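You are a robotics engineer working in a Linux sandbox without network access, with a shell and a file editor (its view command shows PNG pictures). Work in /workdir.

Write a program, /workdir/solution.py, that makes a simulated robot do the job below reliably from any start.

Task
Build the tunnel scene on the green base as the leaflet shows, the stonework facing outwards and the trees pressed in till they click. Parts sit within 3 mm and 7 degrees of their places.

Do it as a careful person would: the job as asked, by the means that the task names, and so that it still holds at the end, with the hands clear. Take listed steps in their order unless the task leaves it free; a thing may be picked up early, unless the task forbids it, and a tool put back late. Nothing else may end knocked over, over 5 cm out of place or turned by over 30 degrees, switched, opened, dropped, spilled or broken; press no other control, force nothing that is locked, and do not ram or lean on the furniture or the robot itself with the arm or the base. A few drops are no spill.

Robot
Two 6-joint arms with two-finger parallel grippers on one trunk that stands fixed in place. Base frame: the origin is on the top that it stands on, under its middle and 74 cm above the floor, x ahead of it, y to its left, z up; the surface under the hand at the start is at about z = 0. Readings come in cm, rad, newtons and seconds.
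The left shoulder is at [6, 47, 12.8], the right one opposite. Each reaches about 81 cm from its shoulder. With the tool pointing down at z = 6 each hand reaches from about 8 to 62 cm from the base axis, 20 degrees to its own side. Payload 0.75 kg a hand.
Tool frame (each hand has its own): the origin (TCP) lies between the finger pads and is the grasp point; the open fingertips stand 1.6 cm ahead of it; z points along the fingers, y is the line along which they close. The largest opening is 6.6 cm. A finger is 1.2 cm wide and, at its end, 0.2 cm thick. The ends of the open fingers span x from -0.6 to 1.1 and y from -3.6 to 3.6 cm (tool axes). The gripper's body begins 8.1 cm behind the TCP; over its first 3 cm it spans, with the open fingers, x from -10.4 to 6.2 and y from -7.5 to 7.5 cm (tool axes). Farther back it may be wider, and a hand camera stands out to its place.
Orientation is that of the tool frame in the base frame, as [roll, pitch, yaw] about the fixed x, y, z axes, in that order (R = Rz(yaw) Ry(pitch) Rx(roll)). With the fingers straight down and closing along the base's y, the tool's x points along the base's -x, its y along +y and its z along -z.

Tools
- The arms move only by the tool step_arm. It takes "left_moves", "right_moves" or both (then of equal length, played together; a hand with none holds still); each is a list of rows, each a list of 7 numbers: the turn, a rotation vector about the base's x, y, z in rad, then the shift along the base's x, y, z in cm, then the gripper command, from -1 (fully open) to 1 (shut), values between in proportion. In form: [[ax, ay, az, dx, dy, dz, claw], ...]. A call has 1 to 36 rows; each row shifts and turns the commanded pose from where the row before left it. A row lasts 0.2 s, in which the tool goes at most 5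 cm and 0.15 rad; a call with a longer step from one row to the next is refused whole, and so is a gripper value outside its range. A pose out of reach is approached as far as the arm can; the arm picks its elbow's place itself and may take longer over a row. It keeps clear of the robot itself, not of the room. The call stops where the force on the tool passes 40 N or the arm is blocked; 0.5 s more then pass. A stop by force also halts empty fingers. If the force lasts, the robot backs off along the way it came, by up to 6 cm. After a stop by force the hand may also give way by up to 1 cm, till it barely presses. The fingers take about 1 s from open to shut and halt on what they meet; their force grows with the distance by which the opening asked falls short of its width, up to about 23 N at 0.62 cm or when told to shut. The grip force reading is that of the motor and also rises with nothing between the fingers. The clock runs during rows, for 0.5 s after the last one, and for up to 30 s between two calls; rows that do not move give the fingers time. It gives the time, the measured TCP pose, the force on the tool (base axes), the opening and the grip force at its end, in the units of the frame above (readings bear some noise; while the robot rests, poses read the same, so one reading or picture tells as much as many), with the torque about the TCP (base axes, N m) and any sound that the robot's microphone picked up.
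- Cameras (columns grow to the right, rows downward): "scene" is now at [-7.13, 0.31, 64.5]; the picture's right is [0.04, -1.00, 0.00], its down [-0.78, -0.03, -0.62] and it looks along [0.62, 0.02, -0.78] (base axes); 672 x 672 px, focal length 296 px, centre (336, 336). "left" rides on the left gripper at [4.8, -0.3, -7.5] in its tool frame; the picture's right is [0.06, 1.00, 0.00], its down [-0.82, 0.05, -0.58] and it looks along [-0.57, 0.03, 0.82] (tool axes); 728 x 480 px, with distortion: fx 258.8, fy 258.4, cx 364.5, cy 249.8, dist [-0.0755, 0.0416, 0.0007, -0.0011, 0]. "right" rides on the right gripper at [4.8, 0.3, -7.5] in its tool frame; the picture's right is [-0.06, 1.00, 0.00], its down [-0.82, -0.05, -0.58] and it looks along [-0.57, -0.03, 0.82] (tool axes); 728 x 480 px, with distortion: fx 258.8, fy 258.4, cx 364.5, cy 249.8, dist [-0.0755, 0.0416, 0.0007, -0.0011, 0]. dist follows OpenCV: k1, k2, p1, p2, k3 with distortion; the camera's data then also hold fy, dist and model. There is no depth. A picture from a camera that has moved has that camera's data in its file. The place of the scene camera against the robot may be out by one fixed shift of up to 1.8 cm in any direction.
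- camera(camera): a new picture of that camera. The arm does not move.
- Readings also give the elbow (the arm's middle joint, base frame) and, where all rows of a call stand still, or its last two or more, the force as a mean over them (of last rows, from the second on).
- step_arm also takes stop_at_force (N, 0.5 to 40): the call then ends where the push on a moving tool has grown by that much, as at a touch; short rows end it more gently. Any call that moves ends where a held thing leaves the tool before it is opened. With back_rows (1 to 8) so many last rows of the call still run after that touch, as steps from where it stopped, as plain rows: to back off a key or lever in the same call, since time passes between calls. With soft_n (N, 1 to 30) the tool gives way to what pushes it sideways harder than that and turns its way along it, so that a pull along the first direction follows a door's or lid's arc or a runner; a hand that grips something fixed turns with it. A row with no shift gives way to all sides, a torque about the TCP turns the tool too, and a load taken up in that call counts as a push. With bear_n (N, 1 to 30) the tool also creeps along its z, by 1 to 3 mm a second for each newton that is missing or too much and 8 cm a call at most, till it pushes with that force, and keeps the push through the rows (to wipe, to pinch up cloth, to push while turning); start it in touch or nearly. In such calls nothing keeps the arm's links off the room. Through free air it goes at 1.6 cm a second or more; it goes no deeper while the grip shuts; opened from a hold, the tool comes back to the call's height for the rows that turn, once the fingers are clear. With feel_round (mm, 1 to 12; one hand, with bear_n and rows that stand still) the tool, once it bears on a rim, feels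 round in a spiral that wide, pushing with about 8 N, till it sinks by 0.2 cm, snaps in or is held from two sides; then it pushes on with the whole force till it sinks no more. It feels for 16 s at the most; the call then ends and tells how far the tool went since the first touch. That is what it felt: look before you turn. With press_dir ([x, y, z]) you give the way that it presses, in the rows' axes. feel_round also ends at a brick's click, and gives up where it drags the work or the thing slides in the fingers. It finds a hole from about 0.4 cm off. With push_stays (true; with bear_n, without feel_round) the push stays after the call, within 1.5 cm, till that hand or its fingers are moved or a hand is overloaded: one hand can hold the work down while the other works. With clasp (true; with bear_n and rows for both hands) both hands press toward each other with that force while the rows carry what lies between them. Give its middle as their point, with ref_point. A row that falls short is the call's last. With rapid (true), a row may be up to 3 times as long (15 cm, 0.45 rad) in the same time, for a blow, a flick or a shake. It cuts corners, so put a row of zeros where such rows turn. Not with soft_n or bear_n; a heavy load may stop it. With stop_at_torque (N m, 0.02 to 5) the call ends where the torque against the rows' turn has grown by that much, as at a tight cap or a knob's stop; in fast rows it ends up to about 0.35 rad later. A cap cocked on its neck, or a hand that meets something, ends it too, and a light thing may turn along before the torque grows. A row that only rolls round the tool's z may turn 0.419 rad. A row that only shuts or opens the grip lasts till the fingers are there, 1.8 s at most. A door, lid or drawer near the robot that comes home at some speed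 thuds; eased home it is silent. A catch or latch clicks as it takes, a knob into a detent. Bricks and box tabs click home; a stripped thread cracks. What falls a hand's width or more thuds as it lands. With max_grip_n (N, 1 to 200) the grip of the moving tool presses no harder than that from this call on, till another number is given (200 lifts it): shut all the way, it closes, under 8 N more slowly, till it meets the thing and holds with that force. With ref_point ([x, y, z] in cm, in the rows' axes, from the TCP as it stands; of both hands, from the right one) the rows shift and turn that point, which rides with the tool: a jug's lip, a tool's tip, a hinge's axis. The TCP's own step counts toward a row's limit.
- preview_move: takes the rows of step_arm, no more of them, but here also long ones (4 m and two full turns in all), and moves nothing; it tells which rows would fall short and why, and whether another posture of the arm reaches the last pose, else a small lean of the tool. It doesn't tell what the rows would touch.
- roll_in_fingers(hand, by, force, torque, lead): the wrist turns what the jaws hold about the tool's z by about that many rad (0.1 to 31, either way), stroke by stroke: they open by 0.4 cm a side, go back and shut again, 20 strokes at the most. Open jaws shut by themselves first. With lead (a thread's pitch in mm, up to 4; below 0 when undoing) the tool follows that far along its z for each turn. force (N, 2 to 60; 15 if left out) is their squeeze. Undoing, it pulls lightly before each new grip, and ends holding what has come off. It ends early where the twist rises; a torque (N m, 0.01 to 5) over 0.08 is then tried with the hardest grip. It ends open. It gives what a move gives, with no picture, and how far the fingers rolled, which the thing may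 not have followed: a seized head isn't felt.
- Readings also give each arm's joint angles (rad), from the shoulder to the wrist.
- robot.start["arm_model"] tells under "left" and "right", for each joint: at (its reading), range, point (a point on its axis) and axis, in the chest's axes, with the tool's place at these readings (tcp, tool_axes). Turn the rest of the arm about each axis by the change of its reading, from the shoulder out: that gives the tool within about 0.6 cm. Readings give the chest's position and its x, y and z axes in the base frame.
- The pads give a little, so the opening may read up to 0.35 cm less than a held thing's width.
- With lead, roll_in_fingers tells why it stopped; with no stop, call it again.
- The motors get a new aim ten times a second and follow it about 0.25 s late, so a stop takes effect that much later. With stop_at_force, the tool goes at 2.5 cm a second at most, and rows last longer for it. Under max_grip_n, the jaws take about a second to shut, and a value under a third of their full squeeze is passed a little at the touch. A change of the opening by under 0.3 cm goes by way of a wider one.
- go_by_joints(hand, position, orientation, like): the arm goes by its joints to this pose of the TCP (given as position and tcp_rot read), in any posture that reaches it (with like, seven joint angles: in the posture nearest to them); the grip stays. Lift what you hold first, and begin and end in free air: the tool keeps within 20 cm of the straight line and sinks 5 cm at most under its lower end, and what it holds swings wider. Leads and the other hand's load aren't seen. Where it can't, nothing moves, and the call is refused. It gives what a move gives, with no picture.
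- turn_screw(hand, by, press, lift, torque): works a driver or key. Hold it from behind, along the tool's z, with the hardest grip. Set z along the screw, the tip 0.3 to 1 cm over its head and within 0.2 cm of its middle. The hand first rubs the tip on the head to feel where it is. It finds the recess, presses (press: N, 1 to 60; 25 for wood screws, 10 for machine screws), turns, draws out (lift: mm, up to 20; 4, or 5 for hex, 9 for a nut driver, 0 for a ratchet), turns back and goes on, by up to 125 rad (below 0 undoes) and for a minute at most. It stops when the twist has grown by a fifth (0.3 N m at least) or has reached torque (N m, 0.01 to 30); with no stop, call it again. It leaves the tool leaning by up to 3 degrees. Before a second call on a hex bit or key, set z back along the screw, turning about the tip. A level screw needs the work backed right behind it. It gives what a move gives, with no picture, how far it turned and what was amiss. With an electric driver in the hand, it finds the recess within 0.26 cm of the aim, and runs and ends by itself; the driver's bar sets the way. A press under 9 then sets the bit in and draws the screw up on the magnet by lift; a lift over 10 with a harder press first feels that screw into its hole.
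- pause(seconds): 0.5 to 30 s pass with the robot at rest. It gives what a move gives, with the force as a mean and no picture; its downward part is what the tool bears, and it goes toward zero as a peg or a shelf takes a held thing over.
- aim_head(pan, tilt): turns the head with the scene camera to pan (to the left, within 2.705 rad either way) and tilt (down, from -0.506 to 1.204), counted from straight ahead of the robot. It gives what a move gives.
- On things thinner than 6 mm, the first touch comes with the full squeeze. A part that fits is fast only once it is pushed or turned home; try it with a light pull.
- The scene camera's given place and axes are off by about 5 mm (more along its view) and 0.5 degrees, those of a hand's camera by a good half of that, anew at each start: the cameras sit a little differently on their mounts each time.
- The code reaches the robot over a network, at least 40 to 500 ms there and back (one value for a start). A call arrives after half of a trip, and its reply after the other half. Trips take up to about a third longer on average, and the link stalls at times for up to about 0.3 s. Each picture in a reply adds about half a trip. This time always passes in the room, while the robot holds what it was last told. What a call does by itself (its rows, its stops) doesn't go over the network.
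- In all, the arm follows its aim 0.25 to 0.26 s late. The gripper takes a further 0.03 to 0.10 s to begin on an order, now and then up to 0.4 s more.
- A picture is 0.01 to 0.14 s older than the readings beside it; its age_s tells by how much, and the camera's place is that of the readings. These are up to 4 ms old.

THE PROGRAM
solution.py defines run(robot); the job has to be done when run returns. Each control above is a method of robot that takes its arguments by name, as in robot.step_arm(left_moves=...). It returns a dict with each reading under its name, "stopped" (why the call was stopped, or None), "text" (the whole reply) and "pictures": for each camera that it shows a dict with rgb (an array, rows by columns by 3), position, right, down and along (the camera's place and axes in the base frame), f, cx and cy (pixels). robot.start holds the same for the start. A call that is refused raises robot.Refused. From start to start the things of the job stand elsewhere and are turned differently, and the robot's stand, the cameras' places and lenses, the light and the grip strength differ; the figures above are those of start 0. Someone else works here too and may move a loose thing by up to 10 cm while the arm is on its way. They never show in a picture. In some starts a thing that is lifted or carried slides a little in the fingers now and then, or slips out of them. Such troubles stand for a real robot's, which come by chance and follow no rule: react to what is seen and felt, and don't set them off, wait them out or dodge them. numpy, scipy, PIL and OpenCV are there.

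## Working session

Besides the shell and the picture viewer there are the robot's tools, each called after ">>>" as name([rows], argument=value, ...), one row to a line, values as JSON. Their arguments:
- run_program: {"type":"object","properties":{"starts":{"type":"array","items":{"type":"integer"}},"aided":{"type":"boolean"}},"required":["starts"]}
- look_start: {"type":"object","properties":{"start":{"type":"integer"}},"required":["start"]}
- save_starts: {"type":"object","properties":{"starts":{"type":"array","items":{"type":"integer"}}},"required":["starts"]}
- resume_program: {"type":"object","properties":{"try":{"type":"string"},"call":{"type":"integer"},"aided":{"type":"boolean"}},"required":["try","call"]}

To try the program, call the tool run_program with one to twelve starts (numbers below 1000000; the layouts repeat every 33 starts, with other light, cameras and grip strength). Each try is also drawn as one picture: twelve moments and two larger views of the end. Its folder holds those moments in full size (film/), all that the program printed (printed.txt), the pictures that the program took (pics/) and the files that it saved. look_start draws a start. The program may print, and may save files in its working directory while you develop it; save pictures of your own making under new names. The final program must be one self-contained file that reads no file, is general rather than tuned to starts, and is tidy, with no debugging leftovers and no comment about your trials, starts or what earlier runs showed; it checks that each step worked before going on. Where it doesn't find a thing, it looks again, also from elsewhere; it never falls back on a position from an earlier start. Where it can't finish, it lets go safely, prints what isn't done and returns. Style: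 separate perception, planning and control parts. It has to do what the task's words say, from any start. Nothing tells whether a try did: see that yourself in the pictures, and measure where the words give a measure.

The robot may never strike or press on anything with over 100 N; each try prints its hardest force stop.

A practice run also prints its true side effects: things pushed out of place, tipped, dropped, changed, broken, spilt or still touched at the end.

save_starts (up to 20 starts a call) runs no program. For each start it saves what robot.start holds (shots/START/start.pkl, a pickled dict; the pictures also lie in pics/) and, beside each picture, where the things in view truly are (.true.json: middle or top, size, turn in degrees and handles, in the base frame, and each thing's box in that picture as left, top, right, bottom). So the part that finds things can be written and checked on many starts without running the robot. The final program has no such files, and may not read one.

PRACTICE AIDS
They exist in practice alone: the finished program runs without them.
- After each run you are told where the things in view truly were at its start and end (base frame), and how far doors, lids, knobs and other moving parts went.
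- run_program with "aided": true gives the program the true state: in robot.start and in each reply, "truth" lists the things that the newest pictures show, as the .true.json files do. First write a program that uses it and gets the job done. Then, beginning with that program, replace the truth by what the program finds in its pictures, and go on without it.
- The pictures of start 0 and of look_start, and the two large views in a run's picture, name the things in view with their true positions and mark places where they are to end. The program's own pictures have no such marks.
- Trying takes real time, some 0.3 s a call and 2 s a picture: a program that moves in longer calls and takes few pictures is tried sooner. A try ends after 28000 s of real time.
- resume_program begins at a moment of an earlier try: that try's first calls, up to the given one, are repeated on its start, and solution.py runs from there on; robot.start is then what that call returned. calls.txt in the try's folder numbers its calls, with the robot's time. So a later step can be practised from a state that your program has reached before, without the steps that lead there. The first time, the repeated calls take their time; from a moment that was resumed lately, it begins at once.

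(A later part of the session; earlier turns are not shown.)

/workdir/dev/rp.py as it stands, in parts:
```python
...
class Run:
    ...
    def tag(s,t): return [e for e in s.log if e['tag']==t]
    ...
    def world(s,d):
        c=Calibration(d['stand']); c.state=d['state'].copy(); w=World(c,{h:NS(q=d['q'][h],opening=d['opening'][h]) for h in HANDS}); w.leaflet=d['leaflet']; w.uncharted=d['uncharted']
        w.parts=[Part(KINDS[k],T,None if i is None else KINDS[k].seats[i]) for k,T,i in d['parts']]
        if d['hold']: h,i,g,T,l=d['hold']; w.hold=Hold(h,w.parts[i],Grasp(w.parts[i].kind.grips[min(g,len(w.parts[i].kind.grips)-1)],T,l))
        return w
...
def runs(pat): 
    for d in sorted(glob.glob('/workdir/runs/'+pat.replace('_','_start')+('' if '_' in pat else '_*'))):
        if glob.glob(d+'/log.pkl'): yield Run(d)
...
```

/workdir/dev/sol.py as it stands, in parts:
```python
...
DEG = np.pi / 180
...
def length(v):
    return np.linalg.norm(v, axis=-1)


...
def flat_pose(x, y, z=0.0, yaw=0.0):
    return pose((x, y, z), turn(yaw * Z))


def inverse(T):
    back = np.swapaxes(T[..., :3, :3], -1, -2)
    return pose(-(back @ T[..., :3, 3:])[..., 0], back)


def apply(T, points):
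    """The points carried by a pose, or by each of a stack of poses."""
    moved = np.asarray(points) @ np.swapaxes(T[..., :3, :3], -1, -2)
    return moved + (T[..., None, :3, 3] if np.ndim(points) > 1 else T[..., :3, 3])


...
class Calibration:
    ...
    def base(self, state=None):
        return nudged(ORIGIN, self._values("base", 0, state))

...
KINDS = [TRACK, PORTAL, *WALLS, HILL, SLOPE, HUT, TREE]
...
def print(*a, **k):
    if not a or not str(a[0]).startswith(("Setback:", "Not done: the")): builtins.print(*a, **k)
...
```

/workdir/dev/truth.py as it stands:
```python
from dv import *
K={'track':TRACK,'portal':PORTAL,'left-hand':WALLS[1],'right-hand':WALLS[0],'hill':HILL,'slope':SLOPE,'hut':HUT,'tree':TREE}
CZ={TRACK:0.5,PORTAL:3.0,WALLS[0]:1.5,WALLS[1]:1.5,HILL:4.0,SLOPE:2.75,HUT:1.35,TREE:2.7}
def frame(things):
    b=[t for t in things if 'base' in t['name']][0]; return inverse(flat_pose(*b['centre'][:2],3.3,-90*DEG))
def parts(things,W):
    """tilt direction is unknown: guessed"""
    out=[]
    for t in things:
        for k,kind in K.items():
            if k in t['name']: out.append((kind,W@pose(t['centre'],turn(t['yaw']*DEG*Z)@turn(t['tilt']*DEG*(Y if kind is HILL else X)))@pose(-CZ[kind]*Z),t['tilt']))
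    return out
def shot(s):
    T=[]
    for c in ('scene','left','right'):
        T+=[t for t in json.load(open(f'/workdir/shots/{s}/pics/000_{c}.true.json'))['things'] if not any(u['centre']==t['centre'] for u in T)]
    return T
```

```bash
cd /workdir && cat src/b_kit.py && cat dev/ev.sh dev/tr.py dev/hooks.py
```

```text
# ======================================================================================
# The kit, as the leaflet shows it
# ======================================================================================
# World frame: fixed to the work board, with its origin where the middle of the base's top
# belongs; x runs to the right, y to the back, z up. A seated part has z = 0 on the base's top.

WOOD, MAT, GRASS, STONE, TURF, LEAF, BARK, BRICK, SLATE, CREAM, ROBOT, MOTLEY = range(12)
TABLE_TOP, MAT_TOP, RACK_TOP, BATTEN_TOP = -3.3, -2.2, -1.0, -1.5
TAB, CHAMFER = 0.8, 0.25  # the depth of a slot, and of the funnel at its mouth
LEAN = 8 * DEG  # how far a portal can tip in its slot
BED_DEPTH, HUT_DEPTH = 0.3, 0.3
HUT_PLACE = (10.5, -6.2)
TREE_HOLES = ((12.0, 7.8), (-11.5, 7.5), (-10.5, -7.0))
SIDES = (1, -1)


def arch(material, outer, inner, axis, half):
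    """The convex pieces of an arch whose right half lies between two lines of points."""
    return [(material, prism(np.array([outer[k], outer[k + 1], inner[k + 1], inner[k]]) * (side, 1), axis, half))
            for side in SIDES for k in range(len(outer) - 1)]


def base_shape():
    cuts = [rectangle(0, 0, 14.9, 2.7), rectangle(*HUT_PLACE, 1.7, 1.3), rectangle(0, 0, 15.1, 11)[::-1]]
    cuts += [lathe([(0.43, 0)], hole) for hole in TREE_HOLES]
    for y in SIDES:
        cuts += [rectangle(0, 4.25 * y, 2.2, 0.6), rectangle(0, 7.7 * y, 2.2, 2.0)]
        for x in SIDES:
            cuts += [rectangle(3.4 * x, 4.0 * y, 0.425, 0.8), rectangle(3.4 * x, 7.58 * y, 0.425, 2.0)]
    return Shape([(WOOD, box(15.1, 11, (MAT_TOP, 0)))], [(GRASS, cut) for cut in cuts], spacing=0.4)


def board_shape():
    pieces = [(WOOD, box(33, (-18.6, 11.4), (TABLE_TOP, MAT_TOP))),
              (WOOD, box((-32.25, -17), (-16.1, 11), (MAT_TOP, RACK_TOP)))]
    pieces += [(WOOD, box(0.4, 2.5, (MAT_TOP, BATTEN_TOP)) + (x, -15.9, 0)) for x in (-4.5, 4.5, 19.5, 28.5)]
    return Shape(pieces, [(MAT, rectangle(0, -3.6, 33, 15, MAT_TOP)[::-1])], spacing=0.8)


def track_shape():
    sleepers = [(STONE, box(7.2, 0.82, (0.66, 0.78)) + (0, 1.27 * side, 0)) for side in SIDES]
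    return Shape([(STONE, box(7.25, 2.49, (0, 0.66)))] + sleepers, spacing=0.3)


def portal_shape():
    outer = [(4.65, 0), (4.65, 3.3), (4.65, 6.2), (2.2, 6.2), (0, 6.2)]
    inner = [(3.2, 0), (3.7, 3.3), (3.45, 4.15), (2.2, 4.95), (0, 5.25)]
    tabs = [(STONE, box(0.6, 0.22, (-TAB, 0)) + (4 * side, 0, 0)) for side in SIDES]
    return Shape(arch(STONE, outer, inner, 1, 0.3) + tabs + [(STONE, box(2.2, 0.3, (6.2, 6.8)))])


def wall_shape(high_end):
    pieces = [box((-2.8, -2.05), 0.3, (0, 1.1)), box(1.8, 0.22, (-TAB, 0)),
              prism([(-2.05, 0), (-2.05, 1.1), (2.25, 3.8), (2.8, 3.8), (2.8, 0)], 1, 0.3)]
    return Shape([(STONE, corners * (high_end, 1, 1)) for corners in pieces], spacing=0.2)


def hill_shape():
    outer = [(4.8, 0), (4.8, 4.8), (4.66, 6.0), (4.05, 7.16), (2.95, 8.05), (1.54, 8.6), (0, 8.77)]
    inner = [(3.88, 0), (3.88, 3.3), (3.56, 3.87), (3.07, 4.41), (2.27, 4.89), (1.21, 5.22), (0, 5.34)]
    tabs = [(TURF, box(2, 0.4, (-TAB, 0)) + (0, 4.25 * side, 0)) for side in SIDES]
    bushes = [(LEAF, lathe([(0.55, -0.05), (0.3, 0.28)], sides=6) @ turn(-0.2 * y * X).T + (x, y, z))
              for x, y, z in ((1.6, -3.6, 7.55), (-1.45, -2.8, 8.1), (0.2, -0.9, 8.67), (-1.2, 2.3, 8.3), (1.4, 3.3, 7.8))]
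    return Shape(arch(TURF, outer, inner, 0, 2.88) + tabs + bushes, spacing=0.3)


def slope_shape():
    wedge = prism([(-2.8, 0), (-2.8, 0.76), (1.49, 3.83), (2.8, 4.47), (2.8, 0)], 0, 2.88)
    rock = lathe([(0.67, 2.0), (1.29, 3.4), (1.36, 4.5), (1.0, 5.6), (0.47, 6.25)], sides=10) * (1, 0.8, 1)
    return Shape([(TURF, wedge), (TURF, box(2, 1.8, (-TAB, 0))), (STONE, rock - 0.2 * Y)])


def hut_shape():
    return Shape([(BRICK, box(1.5, 1.1, (0, 1.9))), (SLATE, prism([(-1.2, 1.9), (1.2, 1.9), (0, 2.7)], 0, 1.6)),
                  (BRICK, box((0.92, 1.3), (0.3, 0.68), (2.1, 3.1))),
                  (CREAM, box((-1.15, -0.4), (-1.12, -1.0), (0.05, 1.5)))], spacing=0.15)


def tree_shape():
    crown = [(0.4, 1.35), (0.93, 2.0), (1.25, 2.8), (1.33, 3.8), (1.24, 4.8), (0.92, 5.6), (0.3, 6.2)]
    return Shape([(BARK, lathe([(0.25, -TAB), (0.25, 1.5)], sides=10)), (LEAF, lathe(crown)),
                  (BARK, lathe([(0.67, -0.03), (0.66, 0.1), (0.26, 0.5)], sides=10))], spacing=0.15)


BASE, BOARD = base_shape(), board_shape()
TABLE = Shape([(WOOD, box(72, (-45, 33), (TABLE_TOP - 10, TABLE_TOP)))], spacing=100)
CABLES = Shape([(MOTLEY, box((-73, -59.5), (-40, 31), (TABLE_TOP, TABLE_TOP + 2)))], spacing=100)
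ROOM_WALLS = [Shape([(MOTLEY, box(x, y, (-10, 60)))], spacing=100)
              for x, y in (((-90, -73), 60), ((71.5, 90), 60), (90, (33, 50)))]
LEAFLET = Shape([(MOTLEY, prism([(14.9, TABLE_TOP), (35.8, 21.2), (45, TABLE_TOP)], 0, 23))], spacing=3)


@dataclass(eq=False)
class Grip:
    """A way to hold a part: the point between the pads, the line along which they close and the width there."""
    point: tuple
    axis: np.ndarray
    width: float
    cost: float = 0.0
    beyond: float = 0.25  # how far the fingertips reach past the point
    flat: bool = True  # whether the pads lie on flat faces, which holds the part square to them


@dataclass(eq=False)
class Kind:
    """One sort of part."""
    name: str
    shape: Shape
    seats: list  # its poses on the base, in the order in which they are filled
    depth: float  # how far it sinks into a seat
    way_in: list  # the offsets from a seat, in its own axes, through which it comes down to the seat's mouth
    grips: list
    rests: list  # those of its axes that may point up when it is put down on a flat place
    perches: list = ()  # its poses in the rack or on the battens
    symmetry: int = 1  # in how many turns about its z it is the same
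    pattern: tuple = None  # points on its patterned face, and the way through to the plain face
    clicks: bool = False


def track_kind():
    return Kind("track", track_shape(), [flat_pose(-7.45 * side, 0, -BED_DEPTH) for side in SIDES], BED_DEPTH,
                way_in=[(0, 0, 2.0), (0, 0, BED_DEPTH)],
                grips=[Grip((x, 0, 0.53), Y, 4.98, abs(x)) for x in (0, -1.5, 1.5)],
                rests=[Z], perches=[flat_pose(x, -15.9, BATTEN_TOP) for x in (0, 24)], symmetry=2,
                pattern=(grid(np.arange(-6.5, 6.6, 0.23), np.array([-1.6, -1.2, 1.2, 1.6]), 0.78), -0.78 * Z))


def portal_kind():
    places = [(0, 5.8, 0)] + [(x * side, z, cost) for side in SIDES for x, z, cost in ((1.4, 5.7, 1), (3.6, 5.2, 3))]
    face = [(x, -0.3, z) for x in np.arange(-4, 4.1, 0.25) for z in (5.55, 5.85)]
    face += [(4.15 * side, -0.3, z) for z in np.arange(1, 5.4, 0.2) for side in SIDES]
    return Kind("portal", portal_shape(), [flat_pose(3.4 * side, 0, 0, 90 * DEG * side) for side in SIDES], TAB,
                way_in=[(0, 0, 2.6), (0, 0, TAB)],
                grips=[Grip((x, 0, z), Y, 0.6, cost) for x, z, cost in places]
                + [Grip((4.15 * side, 0, 3.0), X, 1.0, 5, beyond=0.0, flat=False) for side in SIDES],
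                rests=[Y, -Y], perches=[flat_pose(-24.5, y, RACK_TOP, yaw) for y in (3.9, 8.9) for yaw in (0, np.pi)],
                pattern=(np.array(face), 0.6 * Y))


def wall_kind(name, high_end):
    places = (0.5, 1.4, 0), (-0.3, 1.2, 0.2), (-1.2, 0.95, 0.8), (1.5, 2.0, 0.8)
    face = [(x * high_end, -0.3, z) for x in np.arange(-1.6, 2.4, 0.25) for z in np.arange(0.5, 1.7 + 0.6 * x, 0.25)]
    return Kind(name, wall_shape(high_end),
                [flat_pose(-3.4 * high_end * side, 7.58 * side, 0, -90 * DEG * high_end * side) for side in SIDES], TAB,
                way_in=[(-0.9 * high_end, 0, 2.6), (-0.04 * high_end, 0, TAB)],
                grips=[Grip((x * high_end, 0, z), Y, 0.6, cost) for x, z, cost in places]
                + [Grip((0, 0, 0.7), X, 5.6, 5, beyond=0.0)],
                rests=[Y, -Y], pattern=(np.array(face), 0.6 * Y),
                perches=[flat_pose(x, y, RACK_TOP, yaw) for x, y, yaw in product((-28.5, -20.5), (-6.1, -1.1), (0, np.pi))])


def hill_kind():
    grips = [Grip((0, 0, 7.55), X, 5.76)]
    for side in SIDES:
        grips += [Grip((0, 1.5 * side, 7.55), X, 5.76, 1.5), Grip((0, 3.7 * side, 5.4), X, 5.76, 3),
                  Grip((1.6 * side, 0, 7.05), Z, 3.5, 5, flat=False)]
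        grips += [Grip((2.1 * side, y, 1.6), Y, 0.92, 5) for y in (-4.34, 4.34)]
    return Kind("hill", hill_shape(), [flat_pose(0, 0)], TAB, way_in=[(0, 0, 8.6), (0, 0, 6.2), (0, 0, TAB)],
                grips=grips, rests=[Z, X, -X, Y, -Y])


def slope_kind():
    rock = [Grip((0, -0.2, z), turn(yaw * Z) @ X, 2.3, cost + 0.5 * np.sin(yaw), beyond=0.5, flat=False)
            for z, cost in ((4.3, 0), (5.0, 1)) for yaw in np.arange(8) * np.pi / 8]
    return Kind("slope", slope_shape(), [flat_pose(0, 7.7, 0, np.pi), flat_pose(0, -7.7)], TAB,
                way_in=[(0, -1.0, 5.6), (0, -0.7, 3.7), (0, -0.04, TAB)],
                grips=rock + [Grip((0, 0.8, 1.8), X, 5.76, 1)], rests=[Z, X, -X, -Y])


def hut_kind():
    return Kind("hut", hut_shape(), [flat_pose(*HUT_PLACE, -HUT_DEPTH)], HUT_DEPTH,
                way_in=[(0, 0, 2.0), (0, 0, HUT_DEPTH)],
                grips=[Grip((0, 0, 1.2), X, 3.05), Grip((0, 0, 1.2), Y, 2.3, 1)], rests=[Z, X, -X, Y, -Y])


def tree_kind():
    return Kind("tree", tree_shape(), [flat_pose(*hole) for hole in TREE_HOLES], TAB, way_in=[(0, 0, 2.6), (0, 0, TAB)],
                grips=[Grip((0, 0, 3.8), X, 2.55, beyond=0.9, flat=False)], rests=[Y],
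                perches=[flat_pose(x, -14, RACK_TOP) for x in (-30, -24.5, -19)], symmetry=24, clicks=True)


TRACK, PORTAL, HILL, SLOPE, HUT, TREE = track_kind(), portal_kind(), hill_kind(), slope_kind(), hut_kind(), tree_kind()
WALLS = wall_kind("right-hand wall", -1), wall_kind("left-hand wall", 1)
PLATES = (PORTAL, *WALLS)
STEPS = [(kind, kind.seats[k]) for kinds in ((TRACK,), (PORTAL,), WALLS, (HILL,), (SLOPE,), (HUT,), (TREE,))
         for k in range(len(kinds[0].seats)) for kind in kinds]
#!/bin/sh
# ev.sh RUN_START [pattern]: the main events of a run
grep -E "${2:-plan|SETBACK|LOSE|VANISH|STRAIGHT|EXAMINE|ABANDON|!!}" /workdir/runs/$(echo $1 | sed s/_/_start/)/trace.txt | sed -E "s/array//g; s/ +/ /g; s/[()',]//g; s/([0-9]\.[0-9])[0-9]/\1/g" | cut -c1-${3:-125}
"""tr.py run t0 t1: trace with the truth beside each measure"""
from rp import *
import re
np.set_printoptions(precision=1)
R=Run(sys.argv[1]); t0,t1=map(float,sys.argv[2:4]); M={str(e['pics']):e for e in R.tag('measure')}
for l in open(R.dir+'/trace.txt'):
    if not t0<=float(l[:5])<=t1 or (' pic ' in l and len(sys.argv)<5): continue
    l=re.sub(r'\s+',' ',l).replace('array','')
    m=re.search(r'measure (.*?) (\[[\d, ]+\])',l)
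    if m and R.W is not None:
        e=[e for e in R.tag('measure') if str(e['pics'])==m[2] and KINDS[e['world']['parts'][e['part']][0]].name==m[1]][0]; k,T,_=e['world']['parts'][e['part']]; L=[t for t in R.truth(e['pics']) if t[0] is KINDS[k]]
        l=re.sub(r'spill.*ext \d+','',l)
        if L: t=min(L,key=lambda t:length(t[1]-T[:3,3])); l+=' TRUE %s y%d t%d'%(t[1]-CZ[t[0]]*Z,t[2],t[3])
    print(l[:170])


# ---------------------------------------------------------------- development hooks (never in the final file)
import pickle, time, traceback, resource
np.set_printoptions(precision=2, suppress=True, linewidth=200)
KINDS = [TRACK, PORTAL, *WALLS, HILL, SLOPE, HUT, TREE]
SHAPES = [k.shape for k in KINDS] + [BASE, BOARD, TABLE, LEAFLET, FINGERS[1], FINGERS[-1], PALM, UPPER_ARM_SHAPE, FOREARM_SHAPE, FOOT, MAST, CABLES, *ROOM_WALLS]
class D: log = []; n = 0; world = None; link = None; trace = None; cap = 1900
def pack(solids): return [(SHAPES.index(s), T) for s, T in solids]
def note(tag, **k): D.log.append(dict(tag=tag, t=D.link.readings["t"] if D.link else 0, **k))
def say(*a): print("%5.0f" % D.link.readings["t"], *a, file=D.trace, flush=True)
def wrap(owner, name, after=None, before=None):
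    old = getattr(owner, name) if owner else globals()[name]
    def new(*a, **k):
        if before: before(*a, **k)
        r = old(*a, **k)
        if after: after(r, *a, **k)
        return r
    setattr(owner, name, new) if owner else globals().__setitem__(name, new)
def sd(s): return s and {k: getattr(s, k) for k in ("pose", "agreement", "support", "spill", "pattern", "extent", "area", "present")}
def st(s): return "none" if not s else "agr %.2f sup %.2f spill %.2f pat %.2f ext %d" % (s.agreement, s.support, s.spill, s.pattern, s.extent)
def snapshot():
    w = D.world; c = w.calibration
    return dict(stand=c.stand, state=c.state.copy(), leaflet=w.leaflet, uncharted=w.uncharted, q={h: w.arms[h].q for h in HANDS}, opening={h: w.arms[h].opening for h in HANDS},
                parts=[(KINDS.index(p.kind), w.pose_of(p), None if p.seat is None else [x is p.seat for x in p.kind.seats].index(True)) for p in w.parts],
                hold=w.hold and (w.hold.hand, w.parts.index(w.hold.part), w.hold.part.kind.grips.index(w.hold.grasp.grip), w.hold.grasp.pose, w.hold.grasp.lead))
class Spy:
    def __init__(self, robot): self.robot, self.start, self.Refused, self.calls = robot, robot.start, robot.Refused, 0
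    def __getattr__(self, name):
        def call(**k):
            r = getattr(self.robot, name)(**k); self.calls += 1
            d = {a: b for a, b in r.items() if a not in ("pictures", "text") and (a != "truth" or name == "camera")}; D.text = r["text"]
            if name == "camera": D.n += 1; d["pic"] = {a: b for a, b in r["pictures"][k["camera"]].items() if a != "rgb"}
            note("call", name=name, args=k, reply=d, n=D.n, call=self.calls)
            if r.get("stopped") or r.get("heard"): say("   !!", r.get("heard"), r.get("stopped"))
            return r
        return call
def install():
    wrap(Link, "__init__", lambda r, s, robot: setattr(D, "link", s))
    wrap(World, "__init__", lambda r, s, *a: setattr(D, "world", s))
    wrap(Link, "picture", lambda p, *a: setattr(p, "n", D.n))
    def obs(f, s, p, shape, *a, **k): p.__dict__.setdefault("fits", []).append(({BASE: "base", BOARD: "board", JAWS: "jaws"}[shape], round(float(f.agreement), 2), int(f.extent)))
    wrap(Calibration, "observe", obs)
    def placed(p, *a): note("placed", n=p.n, name=p.name, pose=p.pose, white=p.white, robot=pack(p.robot_solids), fits=p.fits, world=snapshot()); say("      pic", p.n, p.name, p.eye, p.fits)
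    wrap(Eyes, "place", placed)
    def measured(s, eyes, part, pictures):
        e = D.world.pose_of(part); note("measure", part=D.world.parts.index(part), pics=[p.n for p in pictures], world=snapshot(), result=sd(s))
        say("   measure", part.kind.name, [p.n for p in pictures], st(s), s and gap(s.pose, e) * np.repeat([1, 57.3], 3))
    wrap(Eyes, "measure", measured)
    wrap(Eyes, "discover", None, lambda eyes, pictures, centre: (note("discover", pics=[p.n for p in pictures], centre=centre, world=snapshot()), say("discover", centre, [p.n for p in pictures])))
    wrap(None, "find_part", lambda s, kind, *a: s and say("   found", kind.name, s.pose[:3, 3], rotvec(s.pose[:3, :3]) * 57.3, st(s)))
    wrap(Eyes, "has_vanished", lambda r, eyes, part, p: r and say("VANISHED", part.kind.name, part.pose[:3, 3]))
    def carried(c, pl, kind, seat):
        note("plan", world=snapshot(), kind=KINDS.index(kind))
        say("plan", kind.name, seat[:2, 3], c and (c[0].hand, c[0].part.kind.grips.index(c[0].grasp.grip), "from", c[0].part.pose[:3, 3], "to", c[1].pose[:3, 3], "tilt %.0f" % (np.arccos(-(c[1].pose @ c[0].grasp.pose)[2, 2].clip(-1, 1)) * 57.3), "call", D.link.robot.calls))
    wrap(Planner, "next_carry", carried)
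    def trimmed(r, s, hand, goal, point, **k):
        miss = gap(goal @ pose(point), D.world.tool(hand) @ pose(point)); note("trim", miss=miss, moves=D.link.robot.calls - D.c0); say("      trim", D.link.robot.calls - D.c0, miss * np.repeat([1, 57.3], 3))
    wrap(Pilot, "trim", trimmed, lambda *a, **k: setattr(D, "c0", D.link.robot.calls))
    wrap(Pilot, "lower", lambda r, s, hand, a, b, **k: say("      lower", D.link.robot.calls - D.c0, gap(D.world.tool(hand), b)[:3], D.link.readings[hand + "_contact_force"]), lambda *a, **k: setattr(D, "c0", D.link.robot.calls))
    wrap(Arm, "follow", lambda r, s, path, pace, touching=False: note("follow", hand=s.hand, start=D.q0, goal=path[-1], end=s.q, touching=touching), lambda s, *a, **k: setattr(D, "q0", s.q))
    wrap(Arm, "set_grip", lambda r, s, o: say("      grip", s.hand, round(o, 2), s.opening))
    wrap(Setback, "__init__", lambda r, s, *a: (say("SETBACK", *a, D.text[:300].replace("\n", " ") * ("hasn't got to" in a[0])), note("setback", text=a[0])))
    wrap(Pilot, "press", lambda r, s, hand, goal, point, force, radius=0: say("      " + ("wiggle" if radius else "press"), force, gap(D.world.tool(hand) @ pose(point), goal @ pose(point))[:3]))
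    def cap(job):
        if D.link.readings["t"] > D.cap: job.ACTIONS_PER_STEP = 0
    wrap(Job, "_advance", None, cap)
    wrap(World, "lose", None, lambda s, part: say("LOSE", part.kind.name))
    wrap(Scout, "inspect", None, lambda s: say("inspect"))
    wrap(Scout, "examine", None, lambda s, part: say("EXAMINE", part.kind.name))
    wrap(Builder, "abandon", None, lambda s: say("ABANDON"))
    wrap(Builder, "straighten", None, lambda s, part, T: (say("STRAIGHTEN", part.kind.name, T[:3, 3], part.pose[:3, 2], "call", D.link.robot.calls), note("straighten", world=snapshot())))
import builtins
def print(*a, **k):
    if not a or not str(a[0]).startswith(("Setback:", "Not done: the")): builtins.print(*a, **k)
def verdict(robot):
    things = {}
    for cam in ("scene", "left", "right"):
        for t in robot.camera(camera=cam).get("truth", []): things[t["name"], tuple(t["centre"])] = t
    if not things: return
    b = [t for t in things.values() if "base" in t["name"]][0]; W = inverse(flat_pose(*b["centre"][:2], b["centre"][2] + 1.1, b["yaw"] * DEG)); bad = []
    for kind, seat in STEPS:
        cz = dict(zip(KINDS, (0.5, 3.0, 1.5, 1.5, 4.0, 2.75, 1.35, 2.7)))[kind]; per = 360 / kind.symmetry
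        c = [(length(apply(W, t["centre"]) - apply(seat, cz * Z)), t["tilt"], abs((t["yaw"] - b["yaw"] - np.arctan2(seat[1, 0], seat[0, 0]) / DEG + per / 2) % per - per / 2) * (kind is not TREE)) for t in things.values() if kind.name in t["name"]]
        d, tilt, yaw = min(c, default=(99, 0, 0))
        if d > 0.3 or tilt > 5 or yaw > 5: bad.append("%s %.2f t%d y%d" % (kind.name, d, tilt, yaw))
    print("VERDICT", bad[:3] or "OK", len(D.world.open_steps())); say("VERDICT", bad or "OK")
main = run
def run(robot):
    D.trace = open("trace.txt", "w"); install(); note("start", reply={a: b for a, b in robot.start.items() if a != "pictures"})
    try: spy = Spy(robot); main(spy); verdict(spy)
    except Exception: print(traceback.format_exc()[-450:])
    finally:
        pickle.dump(D.log, open("log.pkl", "wb"))
        print(len([e for e in D.log if e["tag"] == "setback"]), "setbacks t %.0f cpu %.0f mem %d pics %d" % (D.link.readings["t"], time.process_time(), resource.getrusage(0).ru_maxrss / 1024, D.n))
```

```bash
cd /workdir && cat dev/rp.py dev/an2.py dev/t37.py; ls runs | tail -20
```

```text
"""replay helpers: rebuild pictures and worlds from a run's log"""
from dv import *
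from truth import K,CZ,frame
from types import SimpleNamespace as NS
import sol
class Run:
    def __init__(s,name):
        s.dir=name if name.startswith('/') else sorted(glob.glob('/workdir/runs/'+name.replace('_','_start')))[-1]; s.name=s.dir.split('/')[-1].replace('start','')
        s.log=pickle.load(open(s.dir+'/log.pkl','rb'))
        s.files={int(f.split('/')[-1].split('_')[0]):f for f in glob.glob(s.dir+'/pics/*.png')}
        fs=sorted(glob.glob(s.dir+'/pics/*.png'),key=lambda f:int(f.split('/')[-1].split('_')[0]))[3:]
        s.cam={e['n']:e for e in s.log if e['tag']=='call' and e['name']=='camera'}
        s.files=dict(zip(range(len(s.cam)-len(fs)+1,len(s.cam)+1),fs))
        s.placed={e['n']:e for e in s.log if e['tag']=='placed'}
        tr=s.log[0]['reply'].get('truth'); s.W=frame(tr) if tr else None
    def tag(s,t): return [e for e in s.log if e['tag']==t]
    def pic(s,n):
        e=s.placed[n]; assert e['name'] in s.files[n]; p=Picture(e['name'],{**s.cam[n]['reply']['pic'],'rgb':np.array(Image.open(s.files[n]).convert('RGB'))})
        p.n=n; p.pose=e['pose']; p.white=e['white']; p.robot_solids=[(SHAPES[i],T) for i,T in e['robot']]; return p
    def world(s,d):
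        c=Calibration(d['stand']); c.state=d['state'].copy(); w=World(c,{h:NS(q=d['q'][h],opening=d['opening'][h]) for h in HANDS}); w.leaflet=d['leaflet']; w.uncharted=d['uncharted']
        w.parts=[Part(KINDS[k],T,None if i is None else KINDS[k].seats[i]) for k,T,i in d['parts']]
        if d['hold']: h,i,g,T,l=d['hold']; w.hold=Hold(h,w.parts[i],Grasp(w.parts[i].kind.grips[min(g,len(w.parts[i].kind.grips)-1)],T,l))
        return w
    def truth(s,ns):
        """[(kind, centre in world, yaw in world, tilt)]"""
        out=[]
        for n in ns:
            for t in s.cam[n]['reply'].get('truth',[]):
                for k,kind in K.items():
                    c=apply(s.W,t['centre'])
                    if k in t['name'] and not any(o[0] is kind and length(o[1]-c)<.3 for o in out): out.append((kind,c,t['yaw']+90,t['tilt']))
        return out
    def err(s,kind,T,ns):
        c=apply(T,CZ[kind]*Z); L=[t for t in s.truth(ns) if t[0] is kind]
        if not L: return None
        t=min(L,key=lambda t:length(t[1]-c)); per=360/kind.symmetry; dy=(np.arctan2(T[1,0],T[0,0])/DEG-t[2]+per/2)%per-per/2
        return np.array([*(c-t[1]),dy*(kind is not TREE),np.arccos(T[2,2].clip(-1,1))/DEG-t[3]])
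def runs(pat): 
    for d in sorted(glob.glob('/workdir/runs/'+pat.replace('_','_start')+('' if '_' in pat else '_*'))):
        if glob.glob(d+'/log.pkl'): yield Run(d)
def save(ims,cols,f='a'):
    h,w=ims[0].shape[:2]; ims=ims+[0*ims[0]]*(-len(ims)%cols)
    Image.fromarray(np.vstack([np.hstack([cv2.resize(i,(w,h)) for i in ims[k:k+cols]]) for k in range(0,len(ims),cols)])).save(f'/workdir/v/{f}.png')
"""an2.py run kind: foot position relative to the seat (radial, tangential, z) after each move near the seat"""
from rp import *
np.set_printoptions(precision=2,floatmode='fixed',sign=' ')
for R in runs(sys.argv[1]):
    w=None; line=[]
    for e in R.log:
        if e['tag']=='measure':
            w=R.world(e['world'])
            if w.hold and e['result']: w.hold.grasp.pose=inverse(e['result']['pose'])@w.tool(w.hold.hand)
        if e['tag']=='trim' and line: line=line[-1:]
        if e['tag']=='plan':
            if line: print(R.name,name,' '.join(line[:int(sys.argv[3])]))
            line=[]; w=None
        if e['tag']=='follow' and w and w.hold and e['hand']==w.hold.hand and sys.argv[2] in w.hold.part.kind.name:
            h=e['hand']; T=w.calibration.tool(h,e['end'])@inverse(w.hold.grasp.pose); k=w.hold.part.kind; name=k.name[:5]
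            d=min([T[:3,3]-(w.calibration.base()@s)[:3,3] for s in k.seats],key=length); r=unit((T[:3,3]-w.calibration.footing(h)[:3,3])*(1,1,0))
            if length(d)<k.depth+.8: line.append('%d,%d,%d|'%tuple(np.round(100*np.array([d@r,d@np.cross(Z,r),d[2]]))))
"""t37.py run time...: plays on from the plan made at these times"""
from t27 import *
from rp import Run
R=Run(sys.argv[1])
for t in map(float,sys.argv[2:]):
    w=R.world(min(R.tag('plan'),key=lambda e:abs(e['t']-t))['world']); pl=Planner(w); t0=time.time()
    print(t,[x for x in [step(w,pl,k,seat,i==0) for i,(k,seat) in enumerate(w.open_steps())] if x],'%.0fs'%(time.time()-t0))
013_start4
014_start1
014_start25
015_start0
015_start18
016_start15
016_start19
016_start25
017_start132
017_start133
017_start137
017_start139
017_start142
017_start144
017_start145
017_start147
017_start154
017_start157
017_start158
017_start163
```

```bash
cd /workdir/dev && ./ev.sh 017_139 | head -30; ./py tr.py 017_139 200 480 | head -120
```

```text
 190 plan track [-7.4 0. ] left 0 from [ 0.  -15.9 -1.5] to [-7.4 0.0 -0.2] tilt 0 call 77
 260 plan track [7.4 0. ] right 2 from [ 24.0 -15.8 -1.5] to [ 7.4 0.0 -0.2] tilt 38 call 115
 331 SETBACK the track hasnt gone in 
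 334 plan track [7.4 0. ] right 2 from [ 24.0 -15.8 -1.5 ] to [ 7.4 0.0 -0.2] tilt 38 call 153
 391 SETBACK the track hasnt gone in 
 394 plan track [7.4 0. ] right 2 from [ 24.0 -15.8 -1.5 ] to [ 7.4 0.0 -0.2] tilt 38 call 188
 445 SETBACK the track hasnt gone in 
 447 plan track [7.4 0. ] right 2 from [ 24.0 -15.8 -1.5 ] to [ 7.4 0.0 -0.2] tilt 38 call 218
 486 SETBACK the track hasnt gone in 
 488 plan track [7.4 0. ] right 2 from [ 24.0 -15.8 -1.5 ] to [ 7.4 0.0 -0.2] tilt 38 call 239
 534 SETBACK the track hasnt gone in 
 536 ABANDON
 554 LOSE track
 569 plan track [7.4 0. ] right 0 from [7.4 0.2 0.0] to [ 7.4 0.  -0.2] tilt 0 call 282
 636 plan portal [3.4 0. ] left 0 from [-24.5 3.9 -1.0] to [3.4  0.  0.0] tilt 7 call 325
 705 plan portal [-3.4 0. ] left 0 from [-24.5 8.9 -1.0] to [-3.4 0.0 0.0] tilt 0 call 365
 781 plan right-hand wall [3.4 7.5] left 0 from [-20.5 -6.0 -1.0] to [3.3 7.6  0.0] tilt 7 call 411
 850 plan left-hand wall [-3.4 7.5] left 0 from [-28.5 -1.1 -1.0] to [-3.4 7.5 0.0] tilt 0 call 448
 911 plan right-hand wall [-3.4 -7.5] left 0 from [-20.5  -1.1 -1.0] to [-3.4  -7.5 0.0] tilt 0 call 485
 971 plan left-hand wall [ 3.4 -7.5] left 0 from [-28.5 -6.0 -1.0] to [ 3.4  -7.5 0.0] tilt 0 call 519
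 1050 plan hill [0. 0.] left 0 from [ 23.5 -24.5 -2.5] to [-0.0 0.  0.0] tilt 30 call 563
 1140 plan slope [0. 7.7] right 0 from [27.0 6.1 -1.3] to [ 9.  -16.  -1.4] tilt 0 call 613
 1202 plan slope [0. 7.7] left 0 from [ 8.9 -15.9 -1.4] to [-0.0 7.6 0.0] tilt 7 call 648
 1271 plan slope [ 0. -7.7] right 0 from [31.6 -4.2 -1.3] to [-0.  -7.6 0.0] tilt 7 call 689
 1354 EXAMINE left-hand wall
 1375 EXAMINE track
 1390 plan hut [10.5 -6.2] right 0 from [ 35.0 -16.5 -3.2] to [10.5  -6.1 -0.2] tilt 15 call 752
 1461 plan tree [12. 7.8] right 0 from [ 3.5 -23.0 -2.4] to [11.9 7.8 0.0] tilt 0 call 788
 1497 !! snap None
 1515 plan tree [-11.5 7.5] left 0 from [-18.6 -25.1 -2.4] to [-11.5 7.5 0.0] tilt 0 call 818
 200 trim 2 [ 0.03 0.03 -0.08 0.32 -0.48 -0.18] 
 202 trim 0 [ 0.04 -0.04 0.12 0.08 -0.17 -0.24] 
 203 grip left 0 4.88 
 214 measure track [37, 38] agr 0.75 sup 0.93  [-0.03 0.01 0.09 0.3 0.87 -0.2 ]  TRUE [-7.5  0.   1.8] y0 t1
 214 trim 0 [ 0.03 -0.04 -0.09 -0.4 -0.85 -0.23] 
 219 lower 2 [ 0.12 0.08 -0.07] [2.9, -4.1, -0.1] 
 219 measure track [39, 40] agr 0.77 sup 0.91  [-0.01 -0.03 0. -0.18 -0.33 -0.01]  TRUE [-7.2  0.1  0.4] y0 t1
 221 trim 1 [-0.04 -0.02 0.02 0.18 0.35 -0.04] 
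 225 press 3.5 [0.07 0.07 0.19] 
 229 wiggle 3.5 [0. 0.05 0.19] 
 233 wiggle 3.5 [0.01 0.04 0.19] 
 233 measure track [41, 42] agr 0.78 sup 0.91  [ 0. 0.02 -0.05 -0.05 -0.7 0.1 ]  TRUE [-7.4  0.  -0.1] y0 t1
 236 press 3.5 [0.03 0.08 0.15] 
 239 wiggle 3.5 [0.06 0.06 0.13] 
 243 wiggle 3.5 [0.04 0.06 0.14] 
 243 measure track [43, 44] agr 0.78 sup 0.92  [ 0.04 0.01 -0. -0.14 0.06 -0.05]  TRUE [-7.4  0.1 -0.1] y0 t1
 246 grip left 5.28 5.28 
 248 grip left 6.48 6.49 
 250 measure track [45, 46] agr 0.81 sup 0.97  [ 0. 0.15 -0.07 0.43 0.1 0.05]  TRUE [-7.4  0.2 -0.1] y0 t3
 256 grip left 6.6 6.49 
 260 plan track [7.45 0. ] ('right', 2, 'from', ([ 24.04, -15.83, -1.51]), 'to', ([ 7.46, 0.02, -0.29]), 'tilt 38', 'call', 115) 
 262 grip right 6.48 6.6 
 267 measure track [48] agr 0.88 sup 0.98  [-0.01 -0.06 0.01 0.22 0.15 0.02]  TRUE [ 24.  -15.9  -1.5] y0 t0
 270 trim 2 [ 0.06 0.02 0.02 -0.05 0.2 0.11] 
 274 trim 1 [-0.04 0.03 0.05 -0.04 0.24 0.04] 
 275 grip right 0 4.88 
 292 measure track [49, 50] agr 0.83 sup 0.92  [-0. 0.06 -0. 0.05 -0.13 0.04]  TRUE [7.6 0.1 1.6] y180 t0
 302 trim 7 [ 0.06 0.13 -0.05 0.62 -0.43 -0.32] 
 306 lower 2 [ 0. -0.02 0.01] [-0.4, 0.0, 0.0] 
 306 measure track [51, 52] agr 0.83 sup 0.92  [ 0.03 -0.07 -0. -0.19 0.04 0.04]  TRUE [7.4 0.  0.5] y180 t0
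 308 trim 1 [-0. 0.05 -0.06 0.25 -0.2 -0.11] 
 312 press 3.5 [-0.21 -0.04 0.34] 
 316 wiggle 3.5 [-0.11 0.03 0.32] 
 320 wiggle 3.5 [-0.01 0.1 0.35] 
 320 measure track [53, 54] agr 0.84 sup 0.92  [-0. 0.02 -0.02 -0.08 -0.02 -0.11]  TRUE [7.4 0.1 0.1] y180 t1
 323 press 3.5 [-0.06 0.13 0.33] 
 327 wiggle 3.5 [0. 0.1 0.31] 
 331 wiggle 3.5 [-0.01 0.12 0.32] 
 331 measure track [55, 56] agr 0.81 sup 0.93  [-0. -0. -0. -0.03 -0.01 -0.03]  TRUE [7.4 0.1 0. ] y180 t1
 331 SETBACK the track hasn't gone in 
 334 plan track [7.45 0. ] ('right', 2, 'from', ([ 24.03, -15.89, -1.5 ]), 'to', ([ 7.46, 0.03, -0.29]), 'tilt 38', 'call', 153) 
 343 measure track [57, 58] agr 0.83 sup 0.93  [-0.02 -0.02 0.02 0.12 -0.12 0.06]  TRUE [7.4 0.1 1.6] y180 t0
 354 trim 7 [ 0.1 0.02 0.03 0.4 -0.32 -0.29] 
 358 lower 2 [ 0.06 -0.02 -0.09] [0.2, -0.2, -0.9] 
 358 measure track [59, 60] agr 0.85 sup 0.94  [ 0.03 0.04 -0.01 -0.16 0.04 -0.3 ]  TRUE [7.4 0.1 0.4] y180 t0
 368 trim 7 [ 0.09 0.05 -0.09 0.28 -0.77 -0.33] 
 372 press 3.5 [-0.24 -0.08 0.36] 
 376 wiggle 3.5 [0.04 0.08 0.31] 
 380 wiggle 3.5 [0.03 0.17 0.3 ] 
 380 measure track [61, 62] agr 0.82 sup 0.94  [-0.01 -0.05 -0.01 0.11 0.06 0.3 ]  TRUE [7.5 0.1 0. ] y181 t1
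 383 press 3.5 [0.01 0.1 0.3 ] 
 387 wiggle 3.5 [-0.02 0.14 0.3 ] 
 391 wiggle 3.5 [-0.01 0.16 0.29] 
 391 measure track [63, 64] agr 0.83 sup 0.94  [-0.03 0.01 -0. -0.08 -0.03 -0.12]  TRUE [7.4 0.2 0. ] y180 t1
 391 SETBACK the track hasn't gone in 
 394 plan track [7.45 0. ] ('right', 2, 'from', ([ 24.03, -15.89, -1.5 ]), 'to', ([ 7.44, 0.02, -0.29]), 'tilt 38', 'call', 188) 
 404 measure track [65, 66] agr 0.79 sup 0.93  [ 0.03 -0. -0.03 -0.4 -0.13 0.01]  TRUE [7.4 0.1 1.5] y180 t0
 408 trim 2 [ 0.04 0.01 0.22 0.7 -0.23 -0.23] 
 411 lower 2 [ 0.08 -0.01 -0.12] [0.1, -0.8, -0.3] 
 411 measure track [67, 68] agr 0.75 sup 0.94  [-0. 0.01 -0.02 0.05 -0.34 0.05]  TRUE [7.5 0.1 0.4] y180 t1
 421 trim 7 [ 0.06 0.13 0.05 0.5 -0.34 -0.2 ] 
 426 press 3.5 [-0.24 -0.07 0.32] 
 430 wiggle 3.5 [0.01 0.1 0.23] 
 434 wiggle 3.5 [0.01 0.15 0.23] 
 434 measure track [69, 70] agr 0.79 sup 0.94  [ 0.02 -0.01 -0.03 0.25 -0.18 -0.01]  TRUE [7.4 0.1 0. ] y180 t1
 437 press 3.5 [-0.02 0.13 0.24] 
 441 wiggle 3.5 [0.01 0.15 0.24] 
 445 wiggle 3.5 [-0.03 0.18 0.24] 
 445 measure track [71, 72] agr 0.81 sup 0.94  [-0. 0.01 -0.01 -0.02 0.11 -0.04]  TRUE [7.4 0.2 0.1] y180 t1
 445 SETBACK the track hasn't gone in 
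 447 plan track [7.45 0. ] ('right', 2, 'from', ([ 24.03, -15.89, -1.5 ]), 'to', ([ 7.46, 0.02, -0.29]), 'tilt 38', 'call', 218) 
 457 measure track [73, 74] agr 0.74 sup 0.93  [-0. 0.02 -0. -0.24 -0.28 -0.1 ]  TRUE [7.4 0.  1.6] y180 t0
 457 trim 0 [ 0.05 -0.01 0.21 0.53 0.17 -0.07] 
 461 lower 2 [ 0. 0.02 -0.16] [1.0, -0.3, -0.9] 
 461 measure track [75, 76] agr 0.80 sup 0.93  [-0.01 -0.02 0.08 0.45 0.56 0.1 ]  TRUE [7.4 0.1 0.4] y180 t1
 461 trim 0 [ 0.02 -0.02 0.07 -0.45 -0.54 -0.06] 
 466 press 3.5 [-0.18 0.11 0.31] 
 470 wiggle 3.5 [-0.07 0.15 0.3 ] 
 474 wiggle 3.5 [-0.09 0.2 0.31] 
 474 measure track [77, 78] agr 0.84 sup 0.94  [ 0. 0.03 -0.01 0.04 0.12 -0.09]  TRUE [7.4 0.2 0. ] y180 t1
 478 press 3.5 [-0.08 0.19 0.32] 
```

```bash
cd /workdir/dev && cat truth.py; cat > an6.py <<'EOF'
"""an6.py run kind: believed and true pose relative to the nearest seat (true base of that moment)"""
from rp import *
np.set_printoptions(precision=2,floatmode='fixed',sign=' ')
for R in runs(sys.argv[1]):
    for e in R.tag('measure'):
        w=R.world(e['world']); k=KINDS[e['world']['parts'][e['part']][0]]
        if sys.argv[2] not in k.name or not e['result']: continue
        if len(sys.argv)>3 and not float(sys.argv[3])<=e['t']<=float(sys.argv[4]): continue
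        T=inverse(w.calibration.base())@e['result']['pose']; s=min(k.seats,key=lambda s:length(s[:3,3]-T[:3,3])); d=T[:3,3]-s[:3,3]
        if length(d)>k.depth+.25: continue
        per=360/k.symmetry; yaw=((np.arctan2(T[1,0],T[0,0])-np.arctan2(s[1,0],s[0,0]))/DEG+per/2)%per-per/2
        tr=[t for n in e['pics'] for t in R.cam[n]['reply'].get('truth',[])]; b=[t for t in tr if 'base' in t['name']]; out=''
        if b:
            b=b[0]; W=inverse(flat_pose(*b["centre"][:2], b["centre"][2] + 1.1, b["yaw"] * DEG))
            c=[(apply(W,t['centre'])-apply(s,CZ[k]*Z),t['yaw']-b['yaw'],t['tilt']) for t in tr if k.name in t['name']]
            if c: c=min(c,key=lambda c:length(c[0])); out='TRUE %s y%d t%d base %s y%d'%(np.round(c[0],1).tolist(),*c[1:],np.round(apply(R.W,b['centre'])[:2],1).tolist(),b['yaw']+90)
        B=w.calibration.base()
        print(R.name[4:],'%4.0f'%e['t'],'H' if w.hold else '-',d,'yaw %.1f lean %.1f %.1f'%(yaw,*(T[:2,2]/DEG)),'base %.2f %.2f %.1f'%(*B[:2,3],np.arctan2(B[1,0],B[0,0])/DEG),out.replace(', ',' '))
EOF
./py an6.py 017_139 track
```

```text
from dv import *
K={'track':TRACK,'portal':PORTAL,'left-hand':WALLS[1],'right-hand':WALLS[0],'hill':HILL,'slope':SLOPE,'hut':HUT,'tree':TREE}
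CZ={TRACK:0.5,PORTAL:3.0,WALLS[0]:1.5,WALLS[1]:1.5,HILL:4.0,SLOPE:2.75,HUT:1.35,TREE:2.7}
def frame(things):
    b=[t for t in things if 'base' in t['name']][0]; return inverse(flat_pose(*b['centre'][:2],3.3,-90*DEG))
def parts(things,W):
    """tilt direction is unknown: guessed"""
    out=[]
    for t in things:
        for k,kind in K.items():
            if k in t['name']: out.append((kind,W@pose(t['centre'],turn(t['yaw']*DEG*Z)@turn(t['tilt']*DEG*(Y if kind is HILL else X)))@pose(-CZ[kind]*Z),t['tilt']))
    return out
def shot(s):
    T=[]
    for c in ('scene','left','right'):
        T+=[t for t in json.load(open(f'/workdir/shots/{s}/pics/000_{c}.true.json'))['things'] if not any(u['centre']==t['centre'] for u in T)]
    return T
139  233 H [ 0.03  0.05  0.15] yaw 0.1 lean -0.8 -0.1 base -0.00 0.01 0.0 TRUE [0.0 0.0 0.2] y0 t1 base [0.0 0.0] y0
139  243 H [ 0.04  0.07  0.13] yaw 0.1 lean -0.1 -0.1 base 0.02 0.01 -0.0 TRUE [0.0 0.1 0.2] y0 t1 base [0.0 0.0] y0
139  250 - [ 0.06  0.22  0.06] yaw 0.0 lean -0.1 -0.5 base 0.01 0.01 -0.0 TRUE [0.0 0.2 0.2] y0 t3 base [0.0 0.0] y0
139  320 H [-0.01  0.11  0.33] yaw 0.2 lean 0.3 -0.1 base 0.02 0.02 0.0 TRUE [-0.1 0.1 0.4] y180 t1 base [0.0 0.0] y0
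139  331 H [-0.00  0.12  0.32] yaw 0.3 lean 0.2 -0.4 base 0.01 0.03 0.0 TRUE [-0.1 0.1 0.3] y180 t1 base [0.0 0.0] y0
139  380 H [ 0.02  0.11  0.30] yaw 0.6 lean 0.4 -0.7 base 0.01 0.01 -0.0 TRUE [0.0 0.1 0.3] y181 t1 base [0.0 0.0] y0
139  391 H [-0.02  0.16  0.30] yaw 0.2 lean 0.2 -0.4 base -0.01 0.02 0.0 TRUE [-0.1 0.2 0.3] y180 t1 base [0.0 0.0] y0
139  434 H [ 0.03  0.13  0.21] yaw 0.2 lean -0.1 -0.7 base 0.02 0.02 0.0 TRUE [0.0 0.1 0.3] y180 t1 base [0.0 0.0] y0
139  445 H [-0.03  0.18  0.23] yaw 0.1 lean 0.3 -0.4 base 0.01 0.02 0.0 TRUE [-0.1 0.2 0.4] y180 t1 base [0.0 0.0] y0
139  474 H [-0.07  0.22  0.31] yaw 0.1 lean 0.2 -0.5 base 0.00 0.01 0.0 TRUE [-0.1 0.2 0.3] y180 t1 base [0.0 0.0] y0
139  486 H [-0.07  0.17  0.31] yaw 0.4 lean 0.0 -0.3 base 0.01 0.03 0.0 TRUE [-0.1 0.2 0.3] y180 t1 base [0.0 0.0] y0
139  523 H [-0.03  0.20  0.32] yaw 0.3 lean 0.1 -0.3 base 0.01 0.01 0.0 TRUE [-0.1 0.2 0.3] y180 t1 base [0.0 0.0] y0
139  534 H [-0.06  0.26  0.32] yaw 0.3 lean 0.1 -0.5 base 0.01 0.01 0.0 TRUE [-0.1 0.3 0.3] y180 t1 base [0.0 0.0] y0
139  613 H [-0.09 -0.04  0.06] yaw -0.1 lean 0.5 0.9 base 0.00 0.00 0.0 TRUE [-0.1 0.0 0.1] y180 t1 base [0.0 0.0] y0
139  619 - [ 0.02 -0.04 -0.00] yaw 0.0 lean 0.1 0.1 base -0.00 -0.01 0.0 TRUE [-0.1 0.0 -0.0] y180 t0 base [0.0 0.0] y0
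139  626 - [-0.03  0.13  0.14] yaw 0.5 lean -0.2 -0.8 base 0.00 -0.00 0.0 TRUE [-0.1 0.2 0.2] y0 t4 base [0.0 0.0] y0
139  626 - [-0.01 -0.03 -0.03] yaw -0.0 lean 0.1 -0.1 base 0.00 -0.00 0.0 TRUE [-0.1 0.0 -0.0] y180 t0 base [0.0 0.0] y0
139  770 - [-0.02  0.08  0.11] yaw 0.2 lean -0.3 0.3 base -0.01 0.02 0.0 TRUE [-0.1 0.2 0.2] y0 t4 base [0.0 0.0] y0
139  770 - [-0.01 -0.04 -0.06] yaw 0.0 lean 0.0 0.2 base -0.01 0.02 0.0 TRUE [-0.1 0.0 -0.0] y180 t0 base [0.0 0.0] y0
139  838 - [-0.01  0.08  0.08] yaw -0.3 lean 0.1 -0.1 base -0.00 0.01 0.0 TRUE [-0.1 0.2 0.2] y0 t4 base [0.0 0.0] y0
139  838 - [-0.00 -0.03 -0.02] yaw 0.1 lean 0.1 -0.0 base -0.00 0.01 0.0 TRUE [-0.1 0.0 -0.0] y180 t0 base [0.0 0.0] y0
139 1036 - [ 0.00  0.10  0.09] yaw 0.3 lean -0.2 0.3 base -0.01 0.00 0.0 TRUE [-0.1 0.2 0.2] y0 t4 base [0.0 0.0] y0
139 1036 - [-0.02 -0.03 -0.03] yaw -0.1 lean -0.1 0.0 base -0.01 0.00 0.0 TRUE [-0.1 0.0 -0.0] y180 t0 base [0.0 0.0] y0
139 1128 - [ 0.00  0.10  0.07] yaw 0.4 lean -0.8 1.1 base -0.01 0.00 0.1 TRUE [-0.1 0.2 0.2] y0 t3 base [0.0 0.0] y0
139 1128 - [-0.02 -0.04 -0.02] yaw -0.1 lean 0.2 -0.0 base -0.01 0.00 0.1 TRUE [-0.1 0.0 -0.0] y180 t0 base [0.0 0.0] y0
139 1354 - [ 0.01  0.29  0.06] yaw 0.2 lean -0.1 -3.8 base -0.00 -0.00 0.1 TRUE [-0.1 0.2 0.2] y0 t3 base [0.0 0.0] y0
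139 1354 - [-0.01 -0.03 -0.02] yaw 0.0 lean 0.0 0.0 base -0.00 -0.00 0.1 TRUE [-0.1 0.0 -0.0] y180 t0 base [0.0 0.0] y0
139 1386 - [-0.00  0.19  0.02] yaw 0.3 lean -0.3 -0.1 base -0.00 -0.00 0.1 TRUE [-0.1 0.2 0.2] y0 t3 base [0.0 0.0] y0
139 1445 - [-0.01  0.07  0.12] yaw 0.1 lean 0.4 -0.7 base -0.01 0.02 0.0 TRUE [-0.1 0.2 0.2] y0 t3 base [0.0 0.0] y0
139 1445 - [-0.02 -0.04 -0.02] yaw -0.0 lean -0.1 0.3 base -0.01 0.02 0.0 TRUE [-0.1 0.0 -0.0] y180 t0 base [0.0 0.0] y0
139 1787 - [-0.02  0.29  0.10] yaw 0.3 lean 0.0 -3.7 base -0.01 -0.01 0.1 TRUE [-0.1 0.2 0.2] y0 t3 base [0.0 0.0] y0
139 1787 - [-0.01 -0.03 -0.01] yaw 0.1 lean 0.0 0.2 base -0.01 -0.01 0.1 TRUE [-0.1 0.0 -0.0] y180 t0 base [0.0 0.0] y0
139 1814 - [-0.00  0.20  0.06] yaw 0.2 lean 0.1 -0.4 base -0.01 -0.01 0.0 TRUE [-0.1 0.2 0.2] y0 t3 base [0.0 0.0] y0
```

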